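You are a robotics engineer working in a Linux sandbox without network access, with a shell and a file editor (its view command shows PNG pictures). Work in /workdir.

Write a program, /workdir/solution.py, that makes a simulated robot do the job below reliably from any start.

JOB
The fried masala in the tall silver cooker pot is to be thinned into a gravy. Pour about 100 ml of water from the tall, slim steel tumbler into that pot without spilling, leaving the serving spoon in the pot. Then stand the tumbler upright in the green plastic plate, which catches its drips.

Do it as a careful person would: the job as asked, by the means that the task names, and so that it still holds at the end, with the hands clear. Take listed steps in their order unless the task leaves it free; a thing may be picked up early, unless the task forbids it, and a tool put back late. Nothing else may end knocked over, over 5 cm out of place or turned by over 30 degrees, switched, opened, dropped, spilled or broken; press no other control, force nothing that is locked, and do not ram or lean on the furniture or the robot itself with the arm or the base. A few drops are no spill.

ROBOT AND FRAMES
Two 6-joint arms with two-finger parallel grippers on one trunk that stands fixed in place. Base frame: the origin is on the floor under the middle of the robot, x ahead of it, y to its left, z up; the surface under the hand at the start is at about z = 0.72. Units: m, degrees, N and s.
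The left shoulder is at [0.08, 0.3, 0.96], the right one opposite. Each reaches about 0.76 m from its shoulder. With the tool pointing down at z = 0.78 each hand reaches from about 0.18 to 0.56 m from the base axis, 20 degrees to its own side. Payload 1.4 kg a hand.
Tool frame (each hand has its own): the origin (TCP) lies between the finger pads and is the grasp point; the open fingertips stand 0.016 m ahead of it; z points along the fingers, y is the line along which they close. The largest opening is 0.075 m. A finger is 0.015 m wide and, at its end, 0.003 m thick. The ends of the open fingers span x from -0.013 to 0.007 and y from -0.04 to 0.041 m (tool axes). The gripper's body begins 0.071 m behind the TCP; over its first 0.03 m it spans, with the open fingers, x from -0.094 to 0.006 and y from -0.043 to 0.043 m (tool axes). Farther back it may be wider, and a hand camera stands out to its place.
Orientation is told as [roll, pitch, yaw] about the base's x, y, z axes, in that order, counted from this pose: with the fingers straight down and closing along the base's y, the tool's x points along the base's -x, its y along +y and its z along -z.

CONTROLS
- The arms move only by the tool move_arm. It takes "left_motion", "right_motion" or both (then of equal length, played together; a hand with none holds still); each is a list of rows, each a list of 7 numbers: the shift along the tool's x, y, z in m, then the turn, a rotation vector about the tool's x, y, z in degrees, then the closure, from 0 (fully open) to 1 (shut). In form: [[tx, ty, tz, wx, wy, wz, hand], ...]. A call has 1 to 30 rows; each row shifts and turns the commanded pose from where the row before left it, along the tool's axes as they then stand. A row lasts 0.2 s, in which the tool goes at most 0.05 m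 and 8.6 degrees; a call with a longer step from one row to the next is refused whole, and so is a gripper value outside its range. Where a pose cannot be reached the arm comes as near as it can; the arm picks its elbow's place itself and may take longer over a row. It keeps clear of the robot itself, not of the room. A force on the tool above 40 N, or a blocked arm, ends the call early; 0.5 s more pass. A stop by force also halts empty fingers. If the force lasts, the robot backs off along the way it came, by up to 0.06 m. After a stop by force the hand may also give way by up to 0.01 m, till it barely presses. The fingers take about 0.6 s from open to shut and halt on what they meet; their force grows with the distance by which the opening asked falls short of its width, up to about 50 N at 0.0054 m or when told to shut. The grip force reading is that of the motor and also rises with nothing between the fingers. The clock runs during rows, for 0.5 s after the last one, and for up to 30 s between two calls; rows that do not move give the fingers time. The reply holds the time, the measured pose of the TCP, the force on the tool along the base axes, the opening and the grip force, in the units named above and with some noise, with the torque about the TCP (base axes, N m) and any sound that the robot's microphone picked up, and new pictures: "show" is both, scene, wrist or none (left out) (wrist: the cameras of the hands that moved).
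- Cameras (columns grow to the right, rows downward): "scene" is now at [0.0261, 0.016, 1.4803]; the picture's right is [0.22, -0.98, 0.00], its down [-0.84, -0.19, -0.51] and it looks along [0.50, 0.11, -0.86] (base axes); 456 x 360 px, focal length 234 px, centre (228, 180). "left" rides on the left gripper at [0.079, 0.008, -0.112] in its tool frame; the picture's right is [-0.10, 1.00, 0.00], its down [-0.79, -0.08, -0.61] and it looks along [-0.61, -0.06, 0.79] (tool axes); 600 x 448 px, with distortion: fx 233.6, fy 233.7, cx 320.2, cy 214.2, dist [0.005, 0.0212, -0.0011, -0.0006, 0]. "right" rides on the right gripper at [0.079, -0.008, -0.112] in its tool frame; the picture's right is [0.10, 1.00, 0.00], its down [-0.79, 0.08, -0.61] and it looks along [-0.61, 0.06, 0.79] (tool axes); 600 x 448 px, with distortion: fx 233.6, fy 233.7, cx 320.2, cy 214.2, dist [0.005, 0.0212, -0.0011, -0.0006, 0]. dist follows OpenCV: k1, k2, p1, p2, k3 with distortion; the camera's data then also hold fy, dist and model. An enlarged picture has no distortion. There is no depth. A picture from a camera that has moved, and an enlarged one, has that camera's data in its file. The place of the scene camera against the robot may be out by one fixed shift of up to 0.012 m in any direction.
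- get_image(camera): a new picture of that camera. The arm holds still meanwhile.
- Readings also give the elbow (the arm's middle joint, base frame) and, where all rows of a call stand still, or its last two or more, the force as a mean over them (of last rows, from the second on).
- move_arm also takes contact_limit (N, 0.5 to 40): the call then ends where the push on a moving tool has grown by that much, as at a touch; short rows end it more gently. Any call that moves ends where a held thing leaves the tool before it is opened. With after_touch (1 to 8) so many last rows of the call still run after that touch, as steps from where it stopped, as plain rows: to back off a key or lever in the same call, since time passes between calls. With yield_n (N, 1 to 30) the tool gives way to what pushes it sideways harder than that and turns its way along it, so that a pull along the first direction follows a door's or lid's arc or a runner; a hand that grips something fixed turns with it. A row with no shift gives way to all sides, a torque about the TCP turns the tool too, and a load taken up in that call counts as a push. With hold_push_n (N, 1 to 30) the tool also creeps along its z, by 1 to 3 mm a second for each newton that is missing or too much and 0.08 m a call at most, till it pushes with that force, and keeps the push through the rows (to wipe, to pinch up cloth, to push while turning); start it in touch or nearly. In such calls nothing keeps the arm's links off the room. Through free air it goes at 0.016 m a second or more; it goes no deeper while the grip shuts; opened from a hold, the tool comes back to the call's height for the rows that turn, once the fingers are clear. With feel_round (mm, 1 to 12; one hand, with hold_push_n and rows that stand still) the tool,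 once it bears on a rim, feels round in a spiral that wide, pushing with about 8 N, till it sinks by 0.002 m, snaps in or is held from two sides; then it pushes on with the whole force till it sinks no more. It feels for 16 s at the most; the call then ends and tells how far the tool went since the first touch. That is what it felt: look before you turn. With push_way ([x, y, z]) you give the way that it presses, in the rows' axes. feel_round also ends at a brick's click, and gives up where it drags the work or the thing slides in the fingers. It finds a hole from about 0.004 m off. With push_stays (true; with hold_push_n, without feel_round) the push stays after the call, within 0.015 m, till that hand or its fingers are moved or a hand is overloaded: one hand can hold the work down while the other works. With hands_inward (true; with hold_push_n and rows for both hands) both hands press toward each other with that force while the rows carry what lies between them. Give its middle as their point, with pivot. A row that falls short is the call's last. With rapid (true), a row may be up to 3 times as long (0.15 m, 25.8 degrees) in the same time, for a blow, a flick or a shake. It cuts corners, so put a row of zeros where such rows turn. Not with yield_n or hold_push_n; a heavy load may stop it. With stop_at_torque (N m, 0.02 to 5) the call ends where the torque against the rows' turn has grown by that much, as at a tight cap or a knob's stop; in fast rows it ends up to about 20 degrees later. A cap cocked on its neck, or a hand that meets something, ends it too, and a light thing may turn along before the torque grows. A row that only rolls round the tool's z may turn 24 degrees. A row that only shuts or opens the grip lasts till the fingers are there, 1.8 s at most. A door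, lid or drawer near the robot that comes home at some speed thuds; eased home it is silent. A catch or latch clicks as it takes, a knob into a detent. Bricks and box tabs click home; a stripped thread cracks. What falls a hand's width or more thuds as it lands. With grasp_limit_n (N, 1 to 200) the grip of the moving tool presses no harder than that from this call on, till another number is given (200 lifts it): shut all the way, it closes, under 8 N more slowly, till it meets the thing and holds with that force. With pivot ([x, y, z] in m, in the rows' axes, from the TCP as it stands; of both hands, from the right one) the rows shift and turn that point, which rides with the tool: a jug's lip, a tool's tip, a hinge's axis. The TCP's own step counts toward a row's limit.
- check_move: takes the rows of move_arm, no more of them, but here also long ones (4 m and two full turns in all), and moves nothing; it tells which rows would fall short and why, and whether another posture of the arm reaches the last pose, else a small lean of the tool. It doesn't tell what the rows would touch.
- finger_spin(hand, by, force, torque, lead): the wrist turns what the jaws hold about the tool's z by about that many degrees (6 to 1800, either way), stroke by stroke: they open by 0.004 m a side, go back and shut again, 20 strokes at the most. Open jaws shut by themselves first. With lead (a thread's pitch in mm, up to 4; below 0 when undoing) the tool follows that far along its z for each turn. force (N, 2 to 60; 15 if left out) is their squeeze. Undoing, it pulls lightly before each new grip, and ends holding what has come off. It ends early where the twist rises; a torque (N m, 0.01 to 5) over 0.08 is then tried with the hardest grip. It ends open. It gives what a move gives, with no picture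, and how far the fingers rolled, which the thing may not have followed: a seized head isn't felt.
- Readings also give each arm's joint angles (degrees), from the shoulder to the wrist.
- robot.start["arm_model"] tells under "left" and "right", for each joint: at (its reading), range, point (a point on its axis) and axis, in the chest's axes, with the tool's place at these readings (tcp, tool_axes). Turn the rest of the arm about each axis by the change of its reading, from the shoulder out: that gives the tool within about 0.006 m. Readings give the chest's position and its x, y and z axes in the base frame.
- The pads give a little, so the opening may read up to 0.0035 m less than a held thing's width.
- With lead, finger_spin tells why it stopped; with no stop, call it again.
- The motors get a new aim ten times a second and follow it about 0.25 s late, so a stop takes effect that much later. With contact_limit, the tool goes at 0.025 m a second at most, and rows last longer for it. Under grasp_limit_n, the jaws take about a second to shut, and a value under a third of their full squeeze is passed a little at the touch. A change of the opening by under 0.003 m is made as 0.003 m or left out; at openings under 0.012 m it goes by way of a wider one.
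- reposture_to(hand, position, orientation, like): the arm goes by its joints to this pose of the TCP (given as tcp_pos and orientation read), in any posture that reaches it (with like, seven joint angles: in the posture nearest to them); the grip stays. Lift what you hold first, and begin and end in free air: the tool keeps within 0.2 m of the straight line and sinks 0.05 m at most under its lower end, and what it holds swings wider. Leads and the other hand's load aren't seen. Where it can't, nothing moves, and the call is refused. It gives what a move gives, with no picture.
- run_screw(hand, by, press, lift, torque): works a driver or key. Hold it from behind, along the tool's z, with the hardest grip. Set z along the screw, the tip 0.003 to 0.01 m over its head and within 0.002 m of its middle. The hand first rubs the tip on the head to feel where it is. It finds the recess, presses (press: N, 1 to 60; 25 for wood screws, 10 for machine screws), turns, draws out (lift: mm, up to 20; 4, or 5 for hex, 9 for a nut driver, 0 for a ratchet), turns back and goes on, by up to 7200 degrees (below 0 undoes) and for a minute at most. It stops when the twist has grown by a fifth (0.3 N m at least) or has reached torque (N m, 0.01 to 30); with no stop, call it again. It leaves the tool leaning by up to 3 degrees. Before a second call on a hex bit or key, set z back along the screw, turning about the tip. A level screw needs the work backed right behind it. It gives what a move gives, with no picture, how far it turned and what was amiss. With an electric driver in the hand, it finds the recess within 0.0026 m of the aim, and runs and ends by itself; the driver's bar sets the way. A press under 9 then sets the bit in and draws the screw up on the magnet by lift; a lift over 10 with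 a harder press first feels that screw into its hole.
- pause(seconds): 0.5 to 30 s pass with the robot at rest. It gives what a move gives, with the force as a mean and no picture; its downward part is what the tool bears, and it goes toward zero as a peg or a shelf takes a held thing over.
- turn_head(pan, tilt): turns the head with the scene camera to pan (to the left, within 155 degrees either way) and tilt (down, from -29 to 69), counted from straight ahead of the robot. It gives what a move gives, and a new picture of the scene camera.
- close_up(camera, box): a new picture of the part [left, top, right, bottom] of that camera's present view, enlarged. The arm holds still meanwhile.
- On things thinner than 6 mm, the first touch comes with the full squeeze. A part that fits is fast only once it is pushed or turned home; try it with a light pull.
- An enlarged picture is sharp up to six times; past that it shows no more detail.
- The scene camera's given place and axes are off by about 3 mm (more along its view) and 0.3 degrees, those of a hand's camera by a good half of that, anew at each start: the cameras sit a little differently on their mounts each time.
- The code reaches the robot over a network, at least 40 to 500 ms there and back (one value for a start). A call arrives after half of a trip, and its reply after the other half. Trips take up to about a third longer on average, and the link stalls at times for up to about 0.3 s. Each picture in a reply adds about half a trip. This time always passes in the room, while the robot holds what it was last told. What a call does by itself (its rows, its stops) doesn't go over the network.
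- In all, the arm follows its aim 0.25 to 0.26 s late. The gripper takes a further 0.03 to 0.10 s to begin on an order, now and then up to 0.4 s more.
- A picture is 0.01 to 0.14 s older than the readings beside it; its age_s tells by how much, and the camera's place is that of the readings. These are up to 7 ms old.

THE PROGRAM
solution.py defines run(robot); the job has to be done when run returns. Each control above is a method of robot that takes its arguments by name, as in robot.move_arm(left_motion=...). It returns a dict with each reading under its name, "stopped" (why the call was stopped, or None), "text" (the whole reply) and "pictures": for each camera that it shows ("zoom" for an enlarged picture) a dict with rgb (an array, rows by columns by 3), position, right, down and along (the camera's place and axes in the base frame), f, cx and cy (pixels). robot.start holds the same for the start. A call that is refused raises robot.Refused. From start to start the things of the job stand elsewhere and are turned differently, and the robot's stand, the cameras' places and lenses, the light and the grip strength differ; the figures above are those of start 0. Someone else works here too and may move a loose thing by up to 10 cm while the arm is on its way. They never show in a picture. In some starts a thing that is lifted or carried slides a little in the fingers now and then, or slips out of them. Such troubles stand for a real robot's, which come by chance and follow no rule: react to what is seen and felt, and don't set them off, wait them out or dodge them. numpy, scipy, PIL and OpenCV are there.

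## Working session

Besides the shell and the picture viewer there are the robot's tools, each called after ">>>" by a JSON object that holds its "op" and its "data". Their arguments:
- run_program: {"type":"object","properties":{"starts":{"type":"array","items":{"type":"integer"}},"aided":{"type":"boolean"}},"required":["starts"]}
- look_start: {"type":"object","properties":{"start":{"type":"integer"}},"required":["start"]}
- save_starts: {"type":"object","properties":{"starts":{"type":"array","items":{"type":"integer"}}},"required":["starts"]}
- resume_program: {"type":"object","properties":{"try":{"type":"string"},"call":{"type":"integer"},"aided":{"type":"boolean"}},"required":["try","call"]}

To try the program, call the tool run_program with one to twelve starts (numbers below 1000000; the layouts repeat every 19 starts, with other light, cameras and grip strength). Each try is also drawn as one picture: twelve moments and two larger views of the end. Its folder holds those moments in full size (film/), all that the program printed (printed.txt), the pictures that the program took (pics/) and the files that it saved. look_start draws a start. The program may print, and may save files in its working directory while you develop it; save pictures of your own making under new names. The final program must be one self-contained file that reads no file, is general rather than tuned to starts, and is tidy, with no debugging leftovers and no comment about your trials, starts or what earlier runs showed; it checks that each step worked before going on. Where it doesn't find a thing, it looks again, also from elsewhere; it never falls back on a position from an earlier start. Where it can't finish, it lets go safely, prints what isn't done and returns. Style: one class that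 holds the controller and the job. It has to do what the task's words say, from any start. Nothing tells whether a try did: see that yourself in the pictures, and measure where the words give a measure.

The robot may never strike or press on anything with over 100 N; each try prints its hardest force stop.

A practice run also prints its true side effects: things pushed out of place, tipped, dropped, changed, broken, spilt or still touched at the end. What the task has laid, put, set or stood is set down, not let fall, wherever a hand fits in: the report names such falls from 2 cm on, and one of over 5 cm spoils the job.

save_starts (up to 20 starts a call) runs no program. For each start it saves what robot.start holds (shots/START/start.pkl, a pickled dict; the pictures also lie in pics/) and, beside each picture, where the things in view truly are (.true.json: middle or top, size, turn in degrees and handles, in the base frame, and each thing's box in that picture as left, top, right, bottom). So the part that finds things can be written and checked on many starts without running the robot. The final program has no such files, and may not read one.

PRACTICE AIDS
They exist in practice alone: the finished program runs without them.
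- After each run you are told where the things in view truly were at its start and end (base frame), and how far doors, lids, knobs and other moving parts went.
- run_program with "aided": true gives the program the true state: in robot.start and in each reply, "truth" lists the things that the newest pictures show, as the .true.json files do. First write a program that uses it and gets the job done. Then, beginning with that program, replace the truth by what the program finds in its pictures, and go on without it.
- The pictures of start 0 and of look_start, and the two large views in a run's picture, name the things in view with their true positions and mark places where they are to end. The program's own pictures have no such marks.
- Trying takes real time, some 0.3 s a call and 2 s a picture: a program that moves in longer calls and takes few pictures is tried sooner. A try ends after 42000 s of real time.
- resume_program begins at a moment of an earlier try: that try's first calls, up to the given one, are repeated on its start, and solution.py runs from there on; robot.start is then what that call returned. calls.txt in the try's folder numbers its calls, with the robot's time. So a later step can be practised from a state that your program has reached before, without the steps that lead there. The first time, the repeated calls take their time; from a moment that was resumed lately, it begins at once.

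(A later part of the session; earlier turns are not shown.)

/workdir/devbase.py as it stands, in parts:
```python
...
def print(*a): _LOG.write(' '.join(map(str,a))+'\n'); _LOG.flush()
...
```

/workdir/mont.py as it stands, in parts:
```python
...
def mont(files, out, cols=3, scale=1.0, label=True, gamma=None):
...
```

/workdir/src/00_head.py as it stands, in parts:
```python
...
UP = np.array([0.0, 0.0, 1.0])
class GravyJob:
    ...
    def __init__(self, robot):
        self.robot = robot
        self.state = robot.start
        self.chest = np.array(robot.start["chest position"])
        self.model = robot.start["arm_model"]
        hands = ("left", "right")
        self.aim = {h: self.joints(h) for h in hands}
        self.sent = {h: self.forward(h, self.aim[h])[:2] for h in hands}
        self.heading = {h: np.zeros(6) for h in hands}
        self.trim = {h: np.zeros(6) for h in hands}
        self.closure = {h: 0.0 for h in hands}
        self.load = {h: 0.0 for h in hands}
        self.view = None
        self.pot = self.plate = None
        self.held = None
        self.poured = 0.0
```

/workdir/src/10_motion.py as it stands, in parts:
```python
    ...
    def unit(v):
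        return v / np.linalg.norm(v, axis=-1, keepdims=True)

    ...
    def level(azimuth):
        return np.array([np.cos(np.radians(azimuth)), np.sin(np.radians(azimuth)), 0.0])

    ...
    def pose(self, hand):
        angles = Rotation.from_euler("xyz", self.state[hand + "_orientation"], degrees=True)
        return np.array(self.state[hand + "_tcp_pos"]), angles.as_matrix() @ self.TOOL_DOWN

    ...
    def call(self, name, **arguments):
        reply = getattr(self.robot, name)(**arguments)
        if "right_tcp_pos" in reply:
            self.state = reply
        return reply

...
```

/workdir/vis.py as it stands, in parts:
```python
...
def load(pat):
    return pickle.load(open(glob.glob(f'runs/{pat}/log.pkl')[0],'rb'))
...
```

```bash
cd /workdir; cat vis.py; cat t3.py; cat devbase.py; cat mont.py
```

```text
import numpy as np, cv2, pickle, glob
from scipy import ndimage, optimize
def project(pic,P):
    d=np.asarray(P)-pic['position']; z=np.maximum(d@pic['along'],1e-4)
    x,y=d@pic['right']/z,d@pic['down']/z
    if pic.get('dist') is not None:
        k1,k2,p1,p2,k3=pic['dist']; r=x*x+y*y; g=1+r*(k1+r*(k2+r*k3))
        x,y=x*g+2*p1*x*y+p2*(r+2*x*x),y*g+p1*(r+2*y*y)+2*p2*x*y
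    return np.stack([pic['cx']+pic['f']*x,pic['cy']+pic.get('fy',pic['f'])*y],-1)
def sample(im,uv):
    uv=np.asarray(uv,np.float32)-0.5
    return ndimage.map_coordinates(im,[uv[...,1],uv[...,0]],order=1,mode='constant',cval=np.nan)
def gray(pic,s=0.0):
    g=pic['rgb'].astype(np.float32).mean(2)
    return np.log((cv2.GaussianBlur(g,(0,0),s) if s else g)+12)
def plan_view(pic,im,z,xr,yr,step):
    X,Y=np.meshgrid(np.arange(*xr,step),np.arange(*yr,step),indexing='ij')
    return X,Y,sample(im,project(pic,np.stack([X,Y,np.full_like(X,z)],-1)))
def load(pat):
    return pickle.load(open(glob.glob(f'runs/{pat}/log.pkl')[0],'rb'))
def get(L,tag,cam='zoom'):
    return [x for x in L if x['tag']==tag][0]['pics'][cam]
def truth(L,name):
    for e in L:
        for t in e['truth'] or []:
            if t['name']==name: return t
def ring_scores(pic,im,centres,z,radii,n=48):
    a=np.arange(n)*2*np.pi/n; ring=np.c_[np.cos(a),np.sin(a),0*a]
    C=np.c_[centres,np.full(len(centres),z)][:,None]
    return [sample(im,project(pic,C+r*ring)) for r in radii]
def grid(mid,half,step):
    xs=mid[0]+np.arange(-half[0],half[0]+step/2,step); ys=mid[1]+np.arange(-half[1],half[1]+step/2,step)
    return np.stack(np.meshgrid(xs,ys,indexing='ij'),-1).reshape(-1,2)
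def pot_score(pic,im,G):
    i,m,o=ring_scores(pic,im,G,0.855,[0.092,0.1035,0.118])
    return np.nan_to_num(np.clip(m-np.maximum(i,o),0,0.3)).mean(1)/0.3
def tum_score(pic,im,G,fine):
    i,m,o=ring_scores(pic,im,G,0.848,[0.0275,0.032,0.0365] if fine else [0.024,0.0315,0.038],32 if not fine else 64)
    if fine: return np.nan_to_num(np.clip(m-np.maximum(i,o),0,0.5)).mean(1)/0.5
    return np.nan_to_num(np.clip(m-i,0,0.6)/0.6*0.5+np.clip(o-i,-.2,0.4)/0.4*0.25+np.clip(m-o,0,0.15)/0.15*0.25).mean(1)
def peaks(G,s,sep,n):
    out=[]; s=s.copy()
    for k in range(n):
        j=s.argmax(); out.append((G[j],s[j])); s[np.linalg.norm(G-G[j],axis=1)<sep]=-1
    return out
def centroid(G,s,w=0.04):
    k=np.clip(s-(s.max()-w),0,None); return (G*k[:,None]).sum(0)/k.sum(),s.max()
def green(pic):
    r,g,b=np.moveaxis(cv2.GaussianBlur(pic['rgb'],(0,0),0.7).astype(np.float32),2,0)
    return np.clip((g-np.maximum(r,b))/(g+30),-1,1)
def plate_score(pic,im,G):
    i,o=ring_scores(pic,im,G,0.739,[0.076,0.084])
    return np.nan_to_num(np.clip(i-o,-1,1)).mean(1)
from vis import *
import time
np.set_printoptions(precision=1,suppress=True,linewidth=170)
E=[]
for i in range(19):
    L=load(f'00[56]_start{i}'); p=get(L,'area'); t0=time.time()
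    tp,tt,tl=[np.array(truth(L,n)['centre'][:2]) for n in['pressure cooker pot','steel tumbler','green plastic plate']]
    im=gray(p,0.6); G=grid((0.58,0),(0.27,0.5),0.005); pk=peaks(G,pot_score(p,im,G),0.04,2)
    q=get(L,'pot'); G=grid(pk[0][0],(0.012,0.012),0.001); c,s=centroid(G,pot_score(q,gray(q,0.8),G))
    G=grid((0.56,0),(0.26,0.42),0.003); tk=peaks(G,tum_score(p,gray(p),G,False),0.02,2)
    q=get(L,'tumbler'); G=grid(tk[0][0],(0.008,0.008),0.0005); c2,s2=centroid(G,tum_score(q,gray(q,0.6),G,True))
    G=grid((0.56,0),(0.26,0.5),0.005); m=lambda p:np.clip((green(p)-0.08)/0.08,0,1); lk=peaks(G,plate_score(p,m(p),G),0.04,2)
    q=get(L,'plate'); G=grid(lk[0][0],(0.012,0.012),0.001); c3,s3=centroid(G,plate_score(q,m(q),G))
    e=np.r_[c-tp,c2-tt,c3-tl]*1000; E.append(e)
    print(i,e,'pot %.2f %.2f %.2f'%(pk[0][1],pk[1][1],s),'tum %.2f %.2f %.2f'%(tk[0][1],tk[1][1],s2),'plate %.2f %.2f %.2f g=%.2f'%(lk[0][1],lk[1][1],s3,np.median(green(q)[160:200,210:250])),'%.1fs'%(time.time()-t0))
print(np.mean(E,0),np.std(E,0))
import numpy as np, pickle, cv2
_LOG=open('dev.txt','w')
def print(*a): _LOG.write(' '.join(map(str,a))+'\n'); _LOG.flush()
from scipy.spatial.transform import Rotation as Rot
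np.set_printoptions(precision=4,suppress=True,linewidth=170)
R0=np.diag([-1.,1,-1])
def rv(v): return Rot.from_rotvec(v).as_matrix()
def rz(a): return rv([0,0,np.radians(a)])
def side(az,phi): return rz(az)@rv([0,-np.radians(90-phi),0])@R0
def proj(p,P):
    d=np.array(P)-p['position']; z=d@p['along']
    return np.array([p['cx']+p['f']*(d@p['right'])/z, p['cy']+p['f']*(d@p['down'])/z])
class Dev:
    def __init__(s,robot):
        s.rb=robot; s.r=robot.start; s.scene=robot.start['pictures']['scene']; s.T={}
        s.note(s.r)
        s.cmd={h:s.pose(h) for h in ('left','right')}; s.grip={'left':0,'right':0}; s.log=[]
    def note(s,r):
        if 'right_tcp_pos' in r: s.r=r
        for t in r.get('truth') or []: s.T[t['name']]=t
        return r
    def pose(s,h):
        return np.array(s.r[h+'_tcp_pos']), Rot.from_euler('xyz',s.r[h+'_orientation'],degrees=True).as_matrix()@R0
    def line(s,h,p,R,v=0.03,w=6,n=None):
        p0,Q=s.cmd[h]; d=Rot.from_matrix(R@Q.T).as_rotvec()
        if n is None: n=int(np.ceil(1.57*max(np.linalg.norm(p-p0)/v,np.degrees(np.linalg.norm(d))/w,0.5)))
        return [(p0+(p-p0)*t, rv(d*t)@Q) for t in (1-np.cos(np.pi*np.arange(1,n+1)/n))/2]
    def play(s,paths,show=None,**kw):
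        n=max(len(v) for v in paths.values())
        for k in range(0,n,30):
            a={}
            for h,path in paths.items():
                rows=[]
                for i in range(k,min(n,k+30)):
                    p,R=path[min(i,len(path)-1)]; p0,Q=s.cmd[h]
                    rows.append([*map(float,Q.T@(p-p0)),*map(float,np.degrees(Rot.from_matrix(Q.T@R).as_rotvec())),s.grip[h]])
                    s.cmd[h]=(p,R)
                a[h+'_motion']=rows
            if show and k+30>=n: a['show']=show
            r=s.note(s.rb.move_arm(**a,**kw))
            if r['stopped']: print('STOPPED',r['stopped']); break
        extra=[l for l in r['text'].split('\n') if not l.startswith(('left_','right_','chest','head','time','left joints','right joints'))]
        if extra: print('   text:',extra)
        return r
    def go(s,h,p,R,v=0.03,w=6,**kw):
        return s.play({h:s.line(h,np.array(p,float),R,v,w)},**kw)
    def rep(s,tag,h='right'):
        p,R=s.pose(h); pc,Rc=s.cmd[h]
        print(f"{tag} t={s.r['time']} p={p} err={(1000*(p-pc)).round(1)} rot={np.degrees(Rot.from_matrix(R@Rc.T).as_rotvec()).round(1)} F={s.r[h+'_contact_force']} w={s.r[h+'_gripper_width']} g={s.r[h+'_grasp_force']} q={s.r[h+'_joint angles']}")
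    def zoom(s,P,k=6.0,tag=''):
        u,v=proj(s.scene,P); w,h=228/k,180/k
        u=np.clip(u,w,456-w); v=np.clip(v,h,360-h)
        r=s.note(s.rb.close_up(camera='scene',box=[round(u-w),round(v-h),round(u+w),round(v+h)]))
        s.keep(tag,r); return r['pictures']['zoom']
    def keep(s,tag,r):
        s.log.append(dict(tag=tag,pics=r['pictures'],truth=r.get('truth'),read={k:v for k,v in s.r.items() if k not in('pictures','truth')}))
        t=s.T['steel tumbler']; print('   pic',tag,'tumbler',t['centre'],t['tilt'],t['yaw'],t['foot_top_z'])
    def save(s): pickle.dump(s.log,open('log.pkl','wb'))
    def settle(s,h,p,R,n=2,tol=0.003,**kw):
        for k in range(n):
            pm,Rm=s.pose(h); dr=Rot.from_matrix(R@Rm.T)
            if np.linalg.norm(p-pm)<tol and dr.magnitude()<np.radians(0.8): break
            s.go(h,s.cmd[h][0]+p-pm,dr.as_matrix()@s.cmd[h][1],v=0.015,w=3,**kw)
    def sag(s,h='right'):
        pm,Rm=s.pose(h); pc,Rc=s.cmd[h]; return pc-pm,Rc@Rm.T
    def wz(s,h,k,uv,tag):
        u,v=uv; w,hh=300/k,224/k
        u=np.clip(u,w,600-w); v=np.clip(v,hh,448-hh)
        r=s.note(s.rb.close_up(camera=h,box=[round(u-w),round(v-hh),round(u+w),round(v+hh)])); s.keep(tag,r); return r['pictures']['zoom']
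CAM=np.array([0.079,0.008,-0.112])
def look_pose(target,az,el,dist,off=14):
    v=rz(az)@np.array([np.cos(np.radians(el)),0,-np.sin(np.radians(el))])
    R=side(az,el+off)
    return target-dist*v-R@CAM,R
import sys, cv2, numpy as np
def mont(files, out, cols=3, scale=1.0, label=True, gamma=None):
    ims=[]
    for f in files:
        im=cv2.imread(f) if isinstance(f,str) else f
        if gamma: im=(255*(im/255.)**gamma).astype(np.uint8)
        im=cv2.resize(im,None,fx=scale,fy=scale,interpolation=cv2.INTER_AREA if scale<1 else cv2.INTER_CUBIC)
        if label and isinstance(f,str):
            t='/'.join(f.split('/')[-3::2]); cv2.putText(im,t,(3,12),0,0.42,(0,0,0),3); cv2.putText(im,t,(3,12),0,0.42,(0,255,255),1)
        ims.append(im)
    h=max(i.shape[0] for i in ims); w=max(i.shape[1] for i in ims)
    cols=min(cols,len(ims)); rows=(len(ims)+cols-1)//cols
    M=np.zeros((rows*h,cols*w,3),np.uint8)
    for k,i in enumerate(ims): M[k//cols*h:k//cols*h+i.shape[0],k%cols*w:k%cols*w+i.shape[1]]=i
    cv2.imwrite(out,M)
if __name__=='__main__':
    mont(sys.argv[4:],sys.argv[1],int(sys.argv[2]),float(sys.argv[3]))
```

```bash
cd /workdir; cat e2.py; python3 -c "
from vis import *
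L=load('004_start3')
for e in L: print(e['tag'],list(e['pics'].keys()))
"; ls runs/004_start3 runs/004_start3/pics | head -80; cat t5.py
```

```text
def run(robot):
    d=Dev(robot)
    try: job(d)
    finally: d.save()
def job(d):
    d.scene=d.note(d.rb.turn_head(pan=0,tilt=52))['pictures']['scene']
    up=np.array([0,0,0.07])
    d.play({h:d.line(h,d.cmd[h][0]+up,d.cmd[h][1]) for h in('left','right')})
    d.play({'left':d.line('left',np.array([0.32,0.42,1.05]),side(10,75)),'right':d.line('right',np.array([0.5,-0.4,0.97]),side(-12,35))})
    c=np.array(d.T['steel tumbler']['centre']); pot=np.array(d.T['pressure cooker pot']['centre']); plate=np.array(d.T['green plastic plate']['centre'])
    d.zoom(c,6,'stand')
    az=np.degrees(np.arctan2(c[1]+.3,c[0]-.06)); R=side(az,25); a=rz(az)[:,0]
    H=0.062
    g=np.r_[c[:2],0.848-H]
    d.go('right',g-0.11*a+[0,0,0.1],R); d.rep('pre0')
    r=d.go('right',g-0.06*a+[0,0,0.01],R,show='wrist'); d.rep('pre'); d.keep('pre',r)
    r=d.go('right',g-[0,0,0.004],R,v=0.01,show='wrist'); d.rep('at'); d.keep('at',r)
    d.grip['right']=1
    r=d.play({'right':[d.cmd['right']]*5},show='wrist',grasp_limit_n=40); d.rep('shut'); d.keep('shut',r)
    r=d.go('right',g+[0,0,0.06],side(az,21),v=0.01,show='wrist'); d.rep('lift'); d.keep('lift',r)
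    az0=np.degrees(np.arctan2(pot[1]+.3,pot[0]-.06)); az=az0+12; sig=15
    def lipat(th):
        z=0.855+np.interp(th,[0,30,50,65,80],[0.16,0.135,0.095,0.065,0.04])
        return np.r_[pot[:2],z]-0.03*rz(az0)[:,0]-np.interp(th,[0,45],[0.06,0.005])*rz(az)[:,1]
    def pp(th):
        Rt=rz(az)@rv([-np.radians(th),0,0])
        return lipat(th)-Rt@np.array([0,0.033,H]),Rt@side(sig*min(1,th/50),25)
    dp,dR=d.sag()
    d.go('right',d.cmd['right'][0]+[0,0,0.13],d.cmd['right'][1],v=0.02)
    d.go('right',pp(0)[0]+dp,dR@pp(0)[1],v=0.02); d.rep('over')
    last=0
    for th in [20,40,50,56,60,63,66,69,72,75,78,65,40,0]:
        n=max(3,int(abs(th-last)/3)); dp,dR=d.sag()
        path=[(pp(t)[0]+dp,dR@pp(t)[1]) for t in np.linspace(last,th,n+1)[1:]]
        e=path[-1][0]*0+pp(last)[0]+dp-d.cmd['right'][0]
        path=[(p-e*(1-(i+1)/n),R) for i,(p,R) in enumerate(path)]
        d.play({'right':path}); last=th
        d.rep(f'tilt{th}')
        u=d.pose('right')[1]@side(0,25).T[:,2]; print('   read tilt',np.degrees(np.arccos(u[2])).round(2),'pos err',d.pose('right')[0]-pp(th)[0])
        m=d.pose('right')[0]+H*u
        if th in(40,56):
            p,R=look_pose(m,az-90,40 if th==40 else 25,0.27,0); d.go('left',p,R); d.settle('left',p,R); d.rep('watch','left')
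        if th>=40:
            r=d.note(d.rb.get_image(camera='left')); d.keep(f'l{th}',r)
            d.wz('left',4,proj(r['pictures']['left'],m),f'lz{th}')
        if th in(66,75):
            r=d.note(d.rb.get_image(camera='right')); d.keep(f'r{th}',r)
    d.go('left',[0.32,0.42,1.05],side(10,75))
    azp=np.degrees(np.arctan2(plate[1]+.3,plate[0]-.06)); R=side(azp,25)
    dp,dR=d.sag()
    d.go('right',np.r_[plate[:2],0.95]+dp,dR@R,v=0.02)
    d.go('right',np.r_[plate[:2],0.82]+dp,dR@R,v=0.02); d.settle('right',np.r_[plate[:2],0.81],R); d.rep('low')
    d.zoom(d.pose('right')[0],4.5,'low')
    for k in range(7):
        d.go('right',d.cmd['right'][0]-[0,0,0.005],d.cmd['right'][1]); d.rep('down')
    d.zoom(d.pose('right')[0],4.5,'down')
    d.grip['right']=0
    d.play({'right':[d.cmd['right']]*4}); d.rep('open')
    d.go('right',d.cmd['right'][0]-0.08*rz(azp)[:,0]+[0,0,0.04],R); d.rep('back')
    d.zoom(plate+[0,0,0.06],6,'end')
stand ['zoom']
pre ['right']
at ['right']
shut ['right']
lift ['right']
l40 ['left']
lz40 ['zoom']
l50 ['left']
lz50 ['zoom']
l56 ['left']
lz56 ['zoom']
l60 ['left']
lz60 ['zoom']
l63 ['left']
lz63 ['zoom']
l66 ['left']
lz66 ['zoom']
r66 ['right']
l69 ['left']
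lz69 ['zoom']
l72 ['left']
lz72 ['zoom']
l75 ['left']
lz75 ['zoom']
r75 ['right']
l78 ['left']
lz78 ['zoom']
l65 ['left']
lz65 ['zoom']
l40 ['left']
lz40 ['zoom']
low ['zoom']
down ['zoom']
end ['zoom']
runs/004_start3:
calls.txt
film
film.png
log.pkl
pics
printed.txt
solution.py

runs/004_start3/pics:
000_left.json
000_left.png
000_right.json
000_right.png
000_scene.json
000_scene.png
001_scene.json
001_scene.png
005_zoom.json
005_zoom.png
007_right.json
007_right.png
009_right.json
009_right.png
010_right.json
010_right.png
012_right.json
012_right.png
022_left.json
022_left.png
023_zoom.json
023_zoom.png
025_left.json
025_left.png
026_zoom.json
026_zoom.png
030_left.json
030_left.png
031_zoom.json
031_zoom.png
033_left.json
033_left.png
034_zoom.json
034_zoom.png
037_left.json
037_left.png
038_zoom.json
038_zoom.png
040_left.json
040_left.png
041_zoom.json
041_zoom.png
042_right.json
042_right.png
044_left.json
044_left.png
046_zoom.json
046_zoom.png
048_left.json
048_left.png
049_zoom.json
049_zoom.png
051_left.json
051_left.png
052_zoom.json
052_zoom.png
053_right.json
053_right.png
056_left.json
056_left.png
057_zoom.json
057_zoom.png
059_left.json
059_left.png
060_zoom.json
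060_zoom.png
065_left.json
065_left.png
066_zoom.json
066_zoom.png
import pickle,time,types
exec(''.join(open(f'src/{n}.py').read() for n in['00_head','10_motion','30_plan']))
np.set_printoptions(precision=3,suppress=True,linewidth=190)
rb=types.SimpleNamespace(start=pickle.load(open('shots/0/start.pkl','rb')))
J=GravyJob(rb); R=J.sideways(0,J.GRIP_SLOPE); J.held=(R.T@UP*J.GRIP_DEPTH,R.T)
for pot in [(0.63,0.25),(0.64,0.26),(0.66,0.27),(0.63,0.2),(0.58,0.25),(0.58,0.2),(0.53,0.25),(0.53,0.2),(0.58,0.15),(0.48,0.15)]:
    J.pot=np.array(pot); t0=time.time()
    try: pl=J.plan_pour()
    except RuntimeError as e: print(pot,e); continue
    print(pot,round(pl['azimuth']-J.bearing(J.pot)),pl['twist'],np.linalg.norm(pl['offset']).round(3),np.linalg.norm(pl['back']).round(3),round(time.time()-t0,1))
    o=[]
    for t in (45,66,78):
        p,A=J.tilted(pl,t); m=p+A@J.held[0]; u=A@J.held[1][:,2]
        o+=[t,(m[2]-0.033*np.sin(np.radians(t))).round(3),J.inverse('right',p,A).round()]
        if t==45: w=J.watch_joints(m,u,J.level(pl['azimuth']))
    print('   ',*o,'L',w.round(),J.forward('left',w)[0])
J.pot=np.array([0.53,0.2])
for x in (0.33,0.38,0.42,0.47,0.55,0.65,0.72,0.76,0.8):
    o=[]
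    for y in (-0.35,-0.25,-0.15,-0.07,0.0,0.05):
        g=np.array([x,y,0.792])
        try: o.append('%4d'%round(J.side_azimuth(g)-J.bearing(g)))
        except RuntimeError: o.append('   X')
    print(x,*o)
```

```bash
cd /workdir; python3 mont.py /tmp/m.png 2 1.0 runs/004_start3/pics/007_right.png runs/004_start3/pics/009_right.png runs/004_start3/pics/010_right.png runs/004_start3/pics/012_right.png;  python3 mont.py /tmp/m2.png 3 0.8 runs/004_start3/pics/022_left.png runs/004_start3/pics/023_zoom.png runs/004_start3/pics/026_zoom.png runs/004_start3/pics/031_zoom.png runs/004_start3/pics/041_zoom.png runs/004_start3/pics/049_zoom.png runs/004_start3/pics/057_zoom.png runs/004_start3/pics/060_zoom.png runs/004_start3/pics/066_zoom.png
```

```text
(no output)
```

View /tmp/m.png

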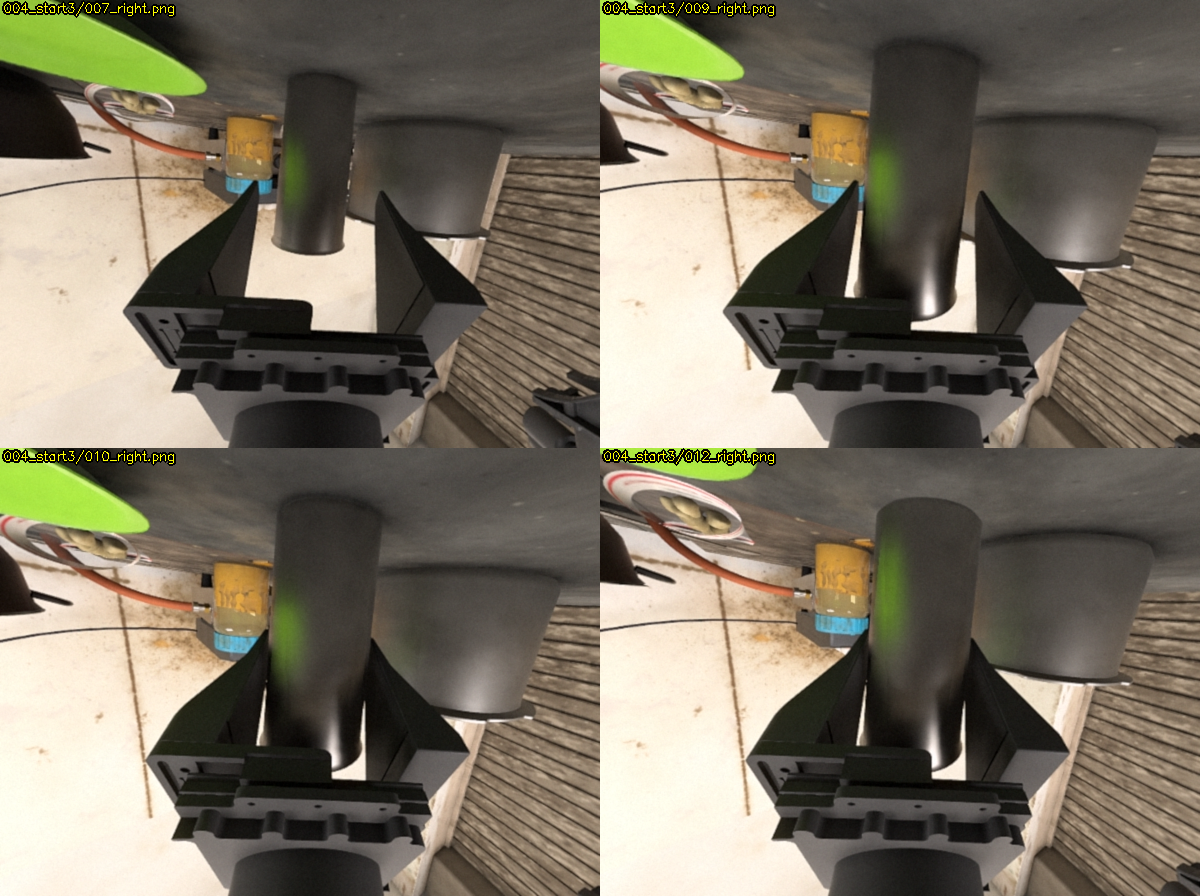

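View /tmp/m2.png

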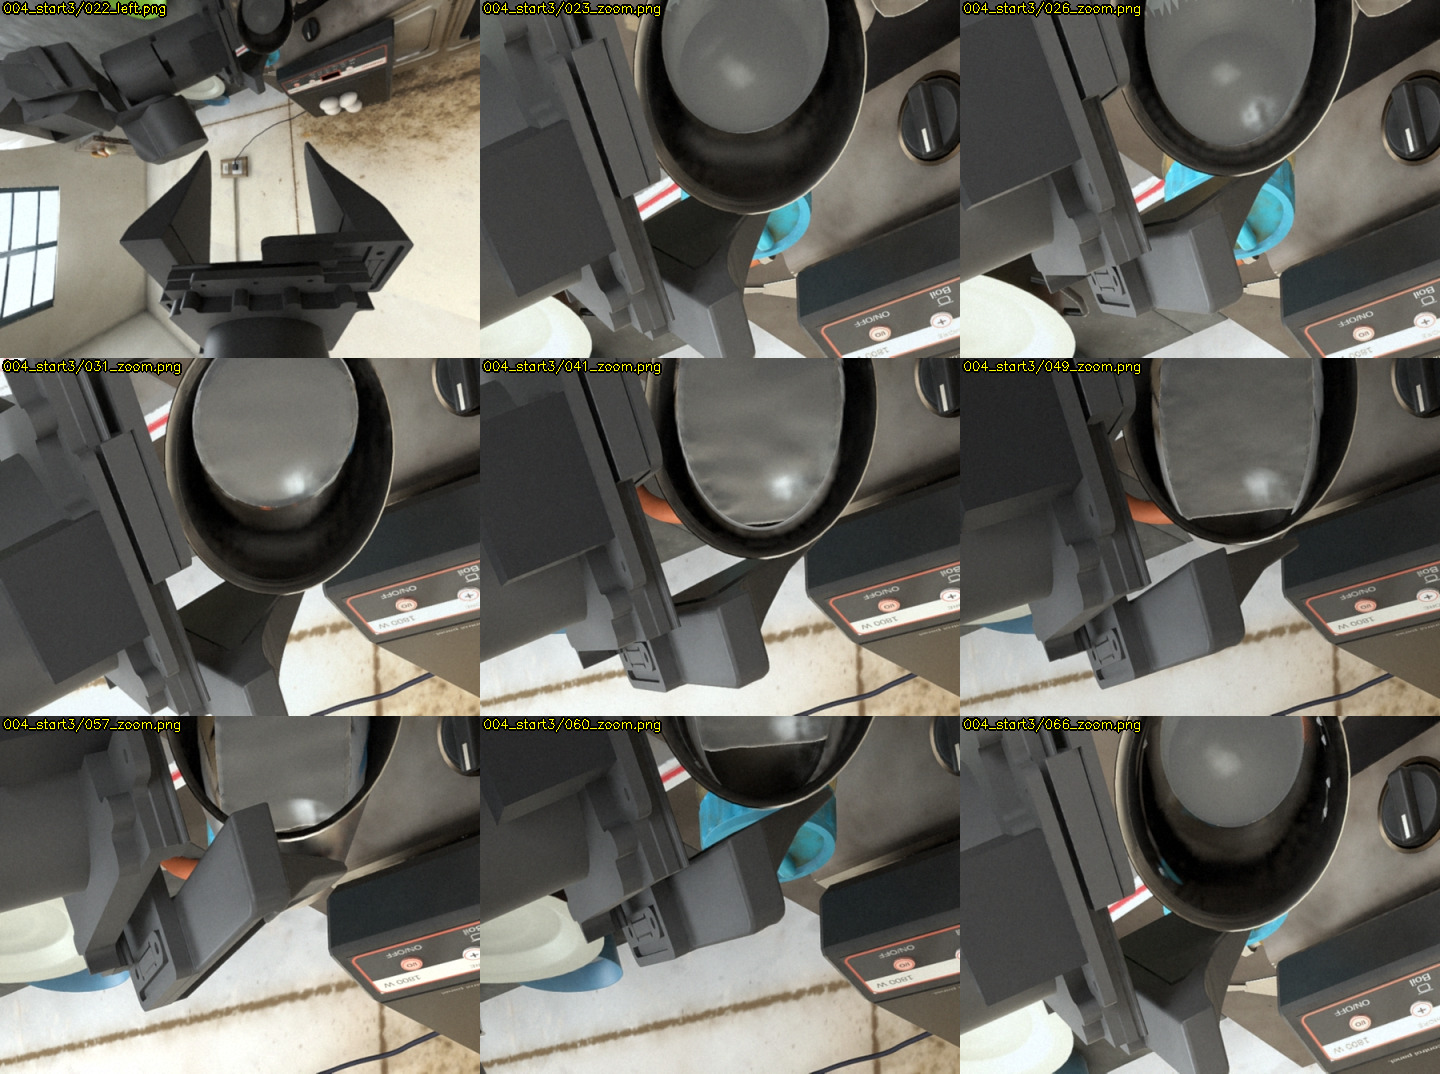

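```bash
cd /workdir; cat > src/20_vision.py <<'EOF'

    # ------------------------------------------------------------------ pictures

    @staticmethod
    def project(picture, points):
        offset = np.asarray(points) - picture["position"]
        depth = np.maximum(offset @ picture["along"], 1e-4)
        x, y = offset @ picture["right"] / depth, offset @ picture["down"] / depth
        if picture.get("dist") is not None:
            k1, k2, p1, p2, k3 = picture["dist"]
            r2 = x * x + y * y
            gain = 1 + r2 * (k1 + r2 * (k2 + r2 * k3))
            x, y = (x * gain + 2 * p1 * x * y + p2 * (r2 + 2 * x * x),
                    y * gain + 2 * p2 * x * y + p1 * (r2 + 2 * y * y))
        return np.stack([picture["cx"] + picture["f"] * x,
                         picture["cy"] + (picture.get("fy") or picture["f"]) * y], axis=-1)

    @staticmethod
    def sample(image, pixels):
        """The image's values at these pixels; not a number outside it."""
        places = [pixels[..., 1] - 0.5, pixels[..., 0] - 0.5]
        return ndimage.map_coordinates(image, places, order=1, mode="constant", cval=np.nan)

    @staticmethod
    def brightness(picture, blur):
        gray = picture["rgb"].astype(np.float32).mean(axis=2)
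        return np.log(ndimage.gaussian_filter(gray, blur) + 12)

    @staticmethod
    def greenness(picture):
        """1 where the picture is clearly greener than its middling colour, else 0."""
        rgb = ndimage.gaussian_filter(picture["rgb"].astype(np.float32), (0.7, 0.7, 0))
        red, green, blue = np.moveaxis(rgb, 2, 0)
        index = (green - np.maximum(red, blue)) / (green + 30)
        return np.clip((index - np.percentile(index, 30) - 0.1) / 0.08, 0, 1)

    def zoom(self, camera, point, radius):
        """An enlarged picture that just holds a ball of this radius."""
        view = self.view
        if camera != "scene":
            view = self.robot.start["pictures"][camera]
            (pos, axes), (first_pos, first_axes) = self.pose(camera), self.first_pose[camera]
            point = first_pos + first_axes @ axes.T @ (point - pos)
        size = np.array(view["rgb"].shape[1::-1])
        span = view["f"] * radius / ((point - view["position"]) @ view["along"])
        half = size * np.clip(span / size[1], 1 / 12, 0.5)
        middle = np.clip(self.project(view, point), half, size - half)
        box = [round(float(v)) for v in (*(middle - half), *(middle + half))]
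        return self.call("close_up", camera=camera, box=box)["pictures"]["zoom"]

    # ------------------------------------------------ finding with the head camera

    def rings(self, picture, image, middles, height, radii):
        """The image along level circles about each of these middles."""
        ring = np.array([self.level(a) for a in np.arange(48) * 7.5])
        middles = np.c_[middles, np.full(len(middles), height)][:, None]
        return [self.sample(image, self.project(picture, middles + r * ring)) for r in radii]

    def pot_score(self, picture, middles, close):
        """How much of the pot's thin bright rim shows about each middle."""
        radii = self.POT_RIM_R + np.array([-0.0115, 0, 0.0145])
        inner, rim, outer = self.rings(picture, self.brightness(picture, 0.7), middles,
                                       self.POT_RIM_Z, radii)
        return np.nan_to_num(np.clip((rim - np.maximum(inner, outer)) / 0.3, 0, 1)).mean(axis=1)

    def plate_score(self, picture, middles, close):
        """How much of the plate's green edge shows about each middle."""
        inner, outer = self.rings(picture, self.greenness(picture), middles, self.PLATE_RIM_Z,
                                  self.PLATE_R + np.array([-0.004, 0.004]))
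        return np.nan_to_num(inner - outer).mean(axis=1)

    def tumbler_score(self, picture, middles, close):
        """How much a dark mouth in a thin bright rim shows about each middle."""
        radii = (0.0275, 0.032, 0.0365) if close else (0.024, 0.0315, 0.038)
        inner, rim, outer = self.rings(picture, self.brightness(picture, 0.6 * close), middles,
                                       self.TABLE_Z + self.HEIGHT, radii)
        if close:
            score = np.clip((rim - np.maximum(inner, outer)) / 0.5, 0, 1)
        else:
            score = (2 * np.clip((rim - inner) / 0.6, 0, 1) + np.clip((outer - inner) / 0.4, -0.5, 1)
                     + np.clip((rim - outer) / 0.15, 0, 1)) / 4
        return np.nan_to_num(score).mean(axis=1)

    @staticmethod
    def best_places(score, middle, reach, step, count=1):
        """The best separate peaks of a score over a patch of the table, with their scores."""
        spans = [m + np.arange(-r, r + step / 2, step) for m, r in zip(middle, reach)]
        places = np.stack(np.meshgrid(*spans), axis=-1).reshape(-1, 2)
        scores, peaks = score(places), []
        for _ in range(count):
            top = scores.max()
            near = np.linalg.norm(places - places[scores.argmax()], axis=1) < 0.02
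            weights = near * np.clip(scores - top + 0.04, 0, None)
            peaks.append((weights @ places / weights.sum(), top))
            scores[near] = -1
        return peaks

    def search(self, name, middle, reach):
        """A thing's middle on this patch of the table as the head camera has it, or None."""
        score, height, radius, step, least = {
            "pot": (self.pot_score, self.POT_RIM_Z, self.POT_OUTER_R, 0.005, 0.45),
            "plate": (self.plate_score, self.PLATE_RIM_Z, self.PLATE_R, 0.005, 0.4),
            "tumbler": (self.tumbler_score, self.TABLE_Z + self.HEIGHT, self.RIM_R, 0.003, 0.33)}[name]
        wide = self.zoom("scene", np.r_[middle, height], reach[0] + radius)
        for place, _ in self.best_places(lambda m: score(wide, m, False), middle, reach, step, 4):
            close = self.zoom("scene", np.r_[place, height], 1.3 * radius + 0.02)
            (place, worth), = self.best_places(lambda m: score(close, m, True), place,
                                               (2.5 * step,) * 2, step / 5)
            if worth > least:
                return place
        return None

    # ---------------------------------------- the tumbler in the right hand's camera

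    def outline(self, eye, mouths, axes):
        """The tumbler's outline seen from the side, as points and points just outside them."""
        mouths, axes = mouths[:, None], axes[:, None]
        toward = eye - mouths
        toward = toward - (toward * axes).sum(axis=-1, keepdims=True) * axes
        distance = np.linalg.norm(toward, axis=-1)
        toward, beside = self.unit(toward), np.cross(axes, self.unit(toward))
        wall, arc = np.linspace(0.003, self.HEIGHT - 0.006, 24), np.linspace(-0.9, 0.9, 14)
        depth = np.r_[wall, wall, 0 * arc, 0 * arc + self.HEIGHT]
        share = np.r_[0 * wall + 1, 0 * wall - 1, arc, arc]
        radius = np.interp(depth, *self.OUTSIDE)
        angle = (share * np.arccos(np.minimum(radius / distance, 1)))[..., None]
        outward = np.cos(angle) * toward + np.sin(angle) * beside
        points = mouths - depth[:, None] * axes + radius[:, None] * outward
        lengthwise = np.r_[0 * wall, 0 * wall, 0 * arc + 1, 0 * arc - 1][:, None]
        away = np.where(lengthwise == 0, outward, lengthwise * axes + np.sin(angle) * beside * 0.5)
        return points, points + 0.001 * away, depth

    def fit_outline(self, picture, mouth, axis, spread):
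        """The mouth's middle and the axis that fit the tumbler's edges best, and their score."""
        across = self.unit(np.cross(axis, picture["along"]))
        leans = np.array([across, np.cross(axis, across)])
        random = np.random.default_rng(0)

        def places(guesses):
            axes = self.unit(axis + guesses[:, 3:] @ leans)
            return mouth + guesses[:, :3] + 0.04 * (axes - axis), axes

        def score(guesses, image, gap):
            points, outside, depth = self.outline(picture["position"], *places(guesses))
            pixels = self.project(picture, points)
            step = gap * self.unit(self.project(picture, outside) - pixels)
            edge = np.nan_to_num(self.sample(image, pixels + step) - self.sample(image, pixels - step))
            upper = np.tanh(edge / 0.5)
            lower = 0.6 * np.tanh(np.abs(edge) / 0.15)
            return np.where(depth < 0.035, upper, np.maximum(upper, lower)).mean(axis=1)

        sigma = np.r_[spread, spread, spread, 0.06, 0.06]
        guesses = random.normal(size=(4000, 5)) * sigma
        for gap in (4, 4, 3, 3, 2, 2, 1.5, 1.5, 1, 1, 1, 1):
            scores = score(guesses, self.brightness(picture, 0.6 * gap), gap)
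            scores -= 0.004 * ((guesses / sigma) ** 2).sum(axis=1)
            best = guesses[np.argsort(-scores)[:40]]
            pairs = random.integers(len(best), size=(3, 700))
            guesses = np.vstack([best, best[pairs[0] // 2] + 0.6 * (best[pairs[1]] - best[pairs[2]])])
        mouths, axes = places(best[:10].mean(axis=0, keepdims=True))
        return mouths[0], axes[0], scores.max()
EOF
sed -i 's/        self.view = None/        self.first_pose = {h: self.pose(h) for h in hands}\n        self.view = None/' src/00_head.py
cat > lib.py <<'EOF'
import pickle,time,types,glob
exec(''.join(open(f).read() for f in sorted(glob.glob('/workdir/src/*.py'))))
np.set_printoptions(precision=3,suppress=True,linewidth=190)
from mont import mont
def job(n=0):
    return GravyJob(types.SimpleNamespace(start=pickle.load(open(f'/workdir/shots/{n}/start.pkl','rb'))))
def load(pat): return pickle.load(open(glob.glob(f'/workdir/runs/{pat}/log.pkl')[0],'rb'))
def draw(pic,pts,col=(0,0,255),im=None,k=1):
    if im is None: im=cv2.resize(np.ascontiguousarray(pic['rgb'][...,::-1]),None,fx=k,fy=k,interpolation=cv2.INTER_CUBIC)
    for u,v in GravyJob.project(pic,pts).reshape(-1,2)*k:
        if np.isfinite(u+v) and abs(u)+abs(v)<1e4: cv2.circle(im,(int(u*16-8),int(v*16-8)),14,col,-1,cv2.LINE_AA,4)
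    return im
EOF
cat > t6.py <<'EOF'
from lib import *
J=job(); ims=[]
for run in ('003_start0','004_start3'):
    L=load(run)
    for e in L:
        if 'right' in e['pics'] and e['tag'] in('pre','pre2','at','shut','lift'):
            pic=e['pics']['right']; J.state=e['read']; p,R=J.pose('right')
            t=[t for t in e['truth'] if t['name']=='steel tumbler'][0]
            m0=np.array(t['centre'])+[0,0,0.064]
            t0=time.time(); m,u,s=J.fit_outline(pic,m0,UP,0.012)
            print(run,e['tag'],(m-m0)*1000,np.degrees(u[:2]),round(s,2),'tool',R.T@(m-p)*1000,np.degrees(R.T@u),round(time.time()-t0,1),t['tilt'])
            ims.append(draw(pic,J.outline(pic['position'],m[None],u[None])[0],k=2)[0:720,400:860])
mont(ims,'/tmp/m.png',5,0.85)
EOF
python3 t6.py
```

```text
003_start0 pre [ 7.43   4.54  -4.288] [-1.963  2.047] 0.62 tool [-72.994   2.118  88.438] [-51.403   2.822 -25.15 ] 0.2 0
003_start0 pre2 [ 7.876  5.463 -3.113] [-0.529  2.627] 0.58 tool [-55.754   0.509  36.523] [-52.516   2.542 -22.768] 0.2 0
003_start0 at [ 8.795  5.241 -1.243] [-1.545  1.988] 0.63 tool [-36.737   0.073  -9.415] [-52.069   2.548 -23.773] 0.2 0
003_start0 shut [ 9.022  3.45  -1.733] [-0.872  0.704] 0.54 tool [-36.933  -0.777 -11.676] [-52.063   0.938 -23.903] 0.2 1
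003_start0 lift [12.268  0.971 -0.402] [1.823 0.482] 0.5 tool [-35.179  -0.839 -15.648] [-50.538  -0.667 -26.986] 0.2 4
004_start3 pre [ 5.126 -1.401 -6.954] [ 0.452 -0.516] 0.58 tool [-68.526  -3.775  40.667] [-51.763  -0.718 -24.553] 0.2 0
004_start3 at [ 3.446  0.053 -5.193] [0.963 0.464] 0.52 tool [-50.447  -3.3   -20.723] [-52.609  -0.181 -22.696] 0.2 0
004_start3 shut [10.148  4.809 -8.862] [2.165 2.048] 0.37 tool [-53.022   0.355 -13.043] [-53.236   0.534 -21.176] 0.3 1
004_start3 lift [ 6.278  1.619 -3.711] [0.504 0.915] 0.5 tool [-53.468   0.264 -20.548] [-52.01    0.528 -24.03 ] 0.3 1
```

View /tmp/m.png

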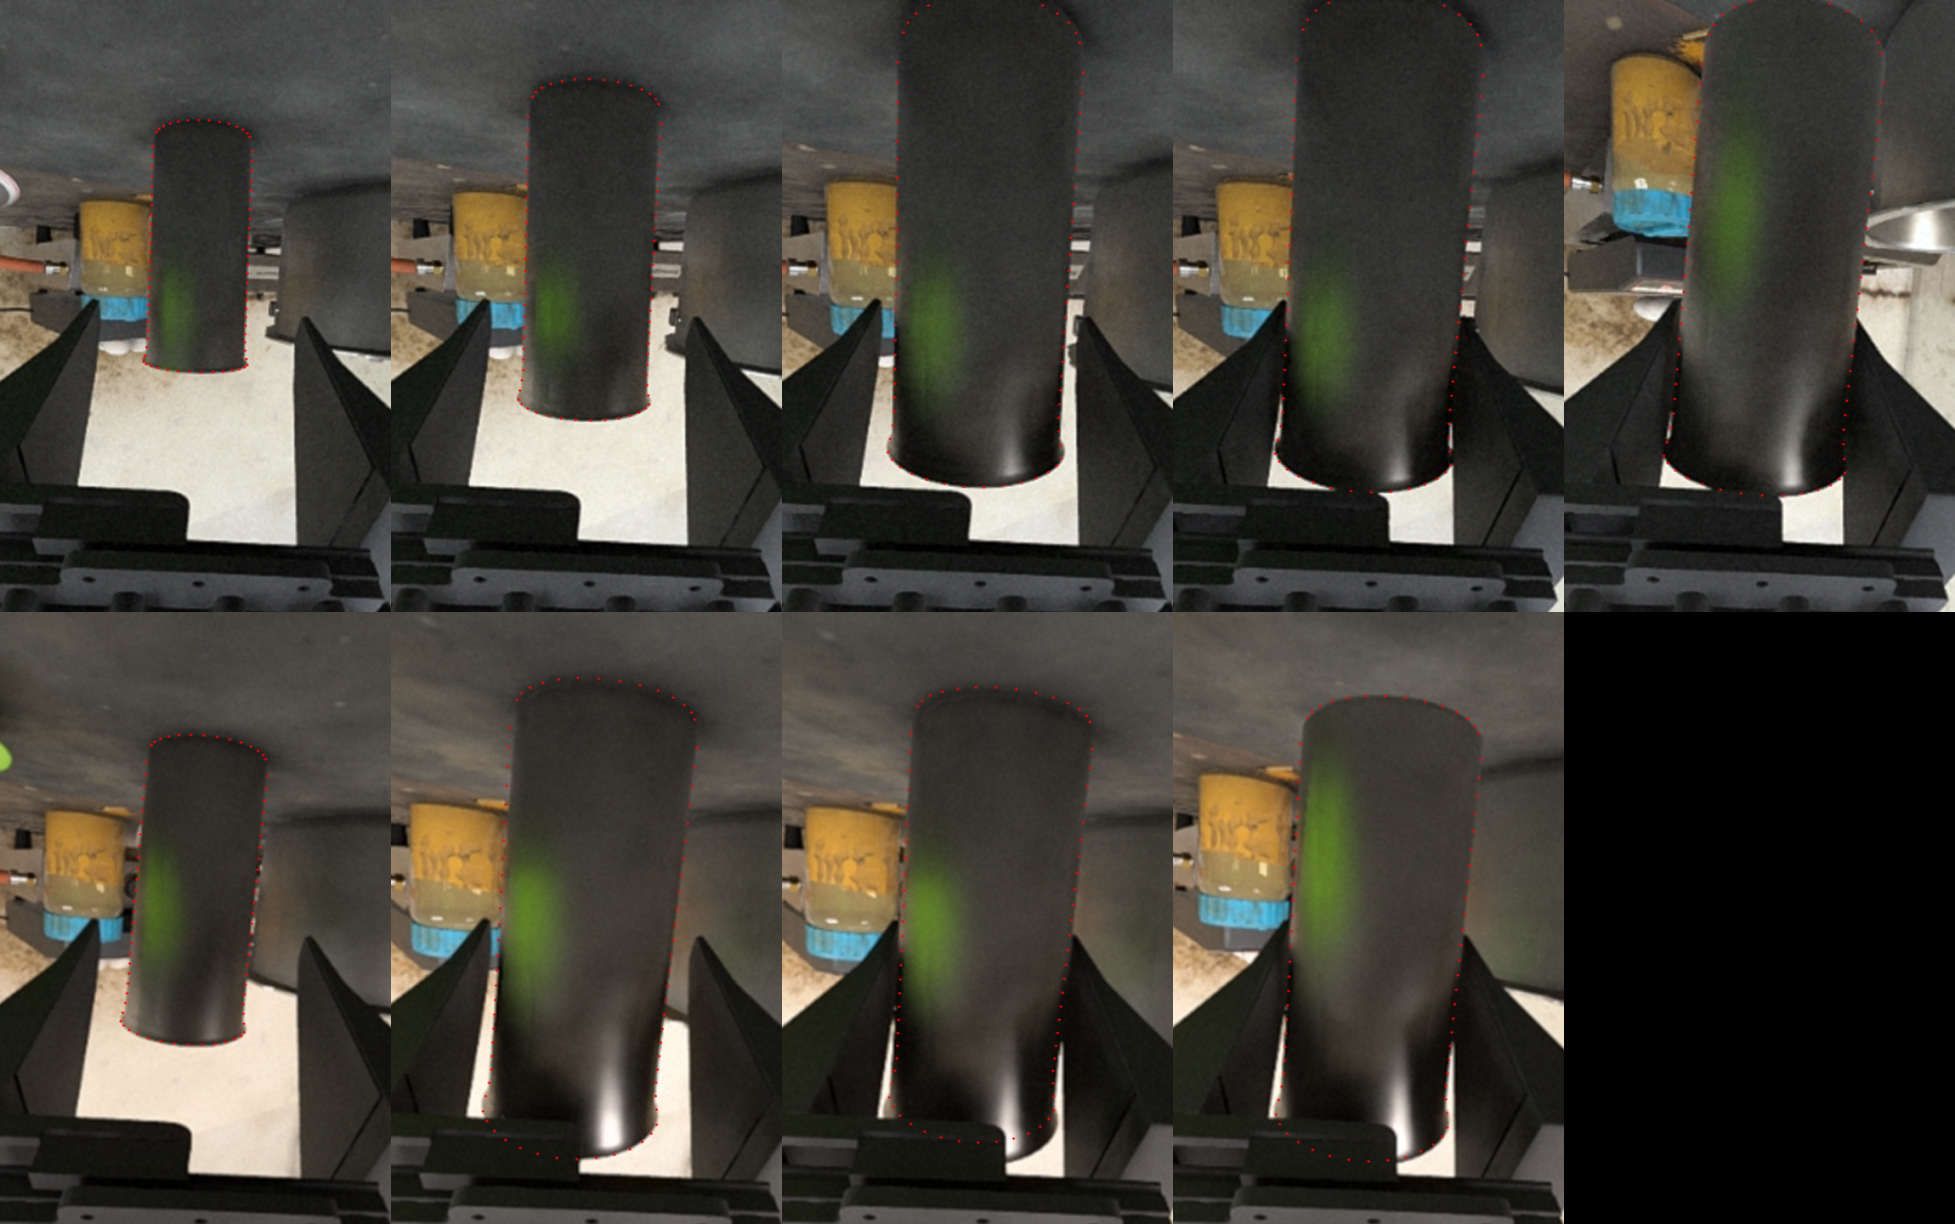

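```bash
cd /workdir; python3 - <<'EOF'
s=open('src/20_vision.py').read()
a=s.index('    def fit_outline')
s=s[:a]+'''    def fit_outline(self, picture, mouth, axis, spread):
        """The mouth's middle and the axis that fit the tumbler's edges best, and their score."""
        across = self.unit(np.cross(axis, picture["along"]))
        leans = np.array([across, np.cross(axis, across)])
        images = {gap: self.brightness(picture, 0.6 * gap) for gap in (3, 2, 1)}

        def places(guesses):
            axes = self.unit(axis + guesses[:, 3:] @ leans)
            return mouth + guesses[:, :3] + 0.04 * (axes - axis), axes

        def score(guesses, gap):
            points, outside, depth = self.outline(picture["position"], *places(guesses))
            edge = self.contrast(picture, images[gap], points, outside, gap)
            darker, either = np.tanh(edge / 0.5), 0.6 * np.tanh(np.abs(edge) / 0.15)
            return np.where(depth < 0.035, darker, np.maximum(darker, either)).mean(axis=1)

        best, worth = self.evolve(score, np.r_[[spread] * 3, 0.06, 0.06], (3, 2, 1))
        return *(value[0] for value in places(best[None])), worth
'''
a=s.index('    def zoom(')
s=s[:a]+'''    def contrast(self, picture, image, points, outside, gap):
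        """How much brighter the image is, a gap of pixels outside an outline than inside it."""
        pixels = self.project(picture, points)
        step = gap * self.unit(self.project(picture, outside) - pixels)
        return np.nan_to_num(self.sample(image, pixels + step) - self.sample(image, pixels - step))

    @staticmethod
    def evolve(score, spread, scales):
        """The parameters, about zero, with the best score; coarse scales first."""
        random = np.random.default_rng(0)
        guesses = random.normal(size=(5000, len(spread))) * spread
        for scale in scales:
            def worth(some):
                return score(some, scale) - 0.003 * ((some / spread) ** 2).sum(axis=1)
            guesses = guesses[np.argsort(-worth(guesses))[:150]]
            scores = worth(guesses)
            for _ in range(45):
                a, b, c = guesses[random.integers(len(guesses), size=(3, len(guesses)))]
                trials = a + random.uniform(0.3, 0.8, (len(a), 1)) * (b - c)
                trial_scores = worth(trials)
                better = trial_scores > scores
                guesses[better], scores[better] = trials[better], trial_scores[better]
        return guesses[scores.argmax()], scores.max()

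'''+s[a:]
open('src/20_vision.py','w').write(s)
EOF
python3 t6.py
```

```text
003_start0 pre [ 7.938  4.947 -4.189] [-1.866  2.241] 0.62 tool [-73.363   2.192  88.979] [-51.48    2.934 -24.981] 0.4 0
003_start0 pre2 [ 7.971  5.499 -3.146] [-0.615  2.576] 0.58 tool [-55.765   0.487  36.626] [-52.476   2.546 -22.859] 0.4 0
003_start0 at [ 9.826  6.021 -0.52 ] [-0.807  2.576] 0.63 tool [-37.926   0.18   -8.539] [-52.447   2.648 -22.914] 0.4 0
003_start0 shut [ 8.993  3.409 -1.691] [-0.808  0.737] 0.54 tool [-36.952  -0.797 -11.735] [-52.093   0.931 -23.838] 0.4 1
003_start0 lift [12.315  1.103 -0.263] [1.566 0.376] 0.49 tool [-35.355  -0.752 -15.622] [-50.409  -0.619 -27.228] 0.5 4
004_start3 pre [ 5.196 -1.38  -6.95 ] [ 0.526 -0.471] 0.58 tool [-68.56   -3.793  40.73 ] [-51.8    -0.718 -24.476] 0.5 0
004_start3 at [ 4.042  0.679 -5.085] [1.761 1.297] 0.52 tool [-50.89   -3.07  -20.009] [-53.04    0.121 -21.669] 0.4 0
004_start3 shut [10.673  5.324 -8.214] [3.351 2.848] 0.37 tool [-53.909   0.529 -12.663] [-53.748   0.619 -19.84 ] 0.5 1
004_start3 lift [ 5.891  1.138 -3.338] [0.537 0.72 ] 0.51 tool [-53.553   0.049 -21.231] [-51.981   0.344 -24.096] 0.5 1
```

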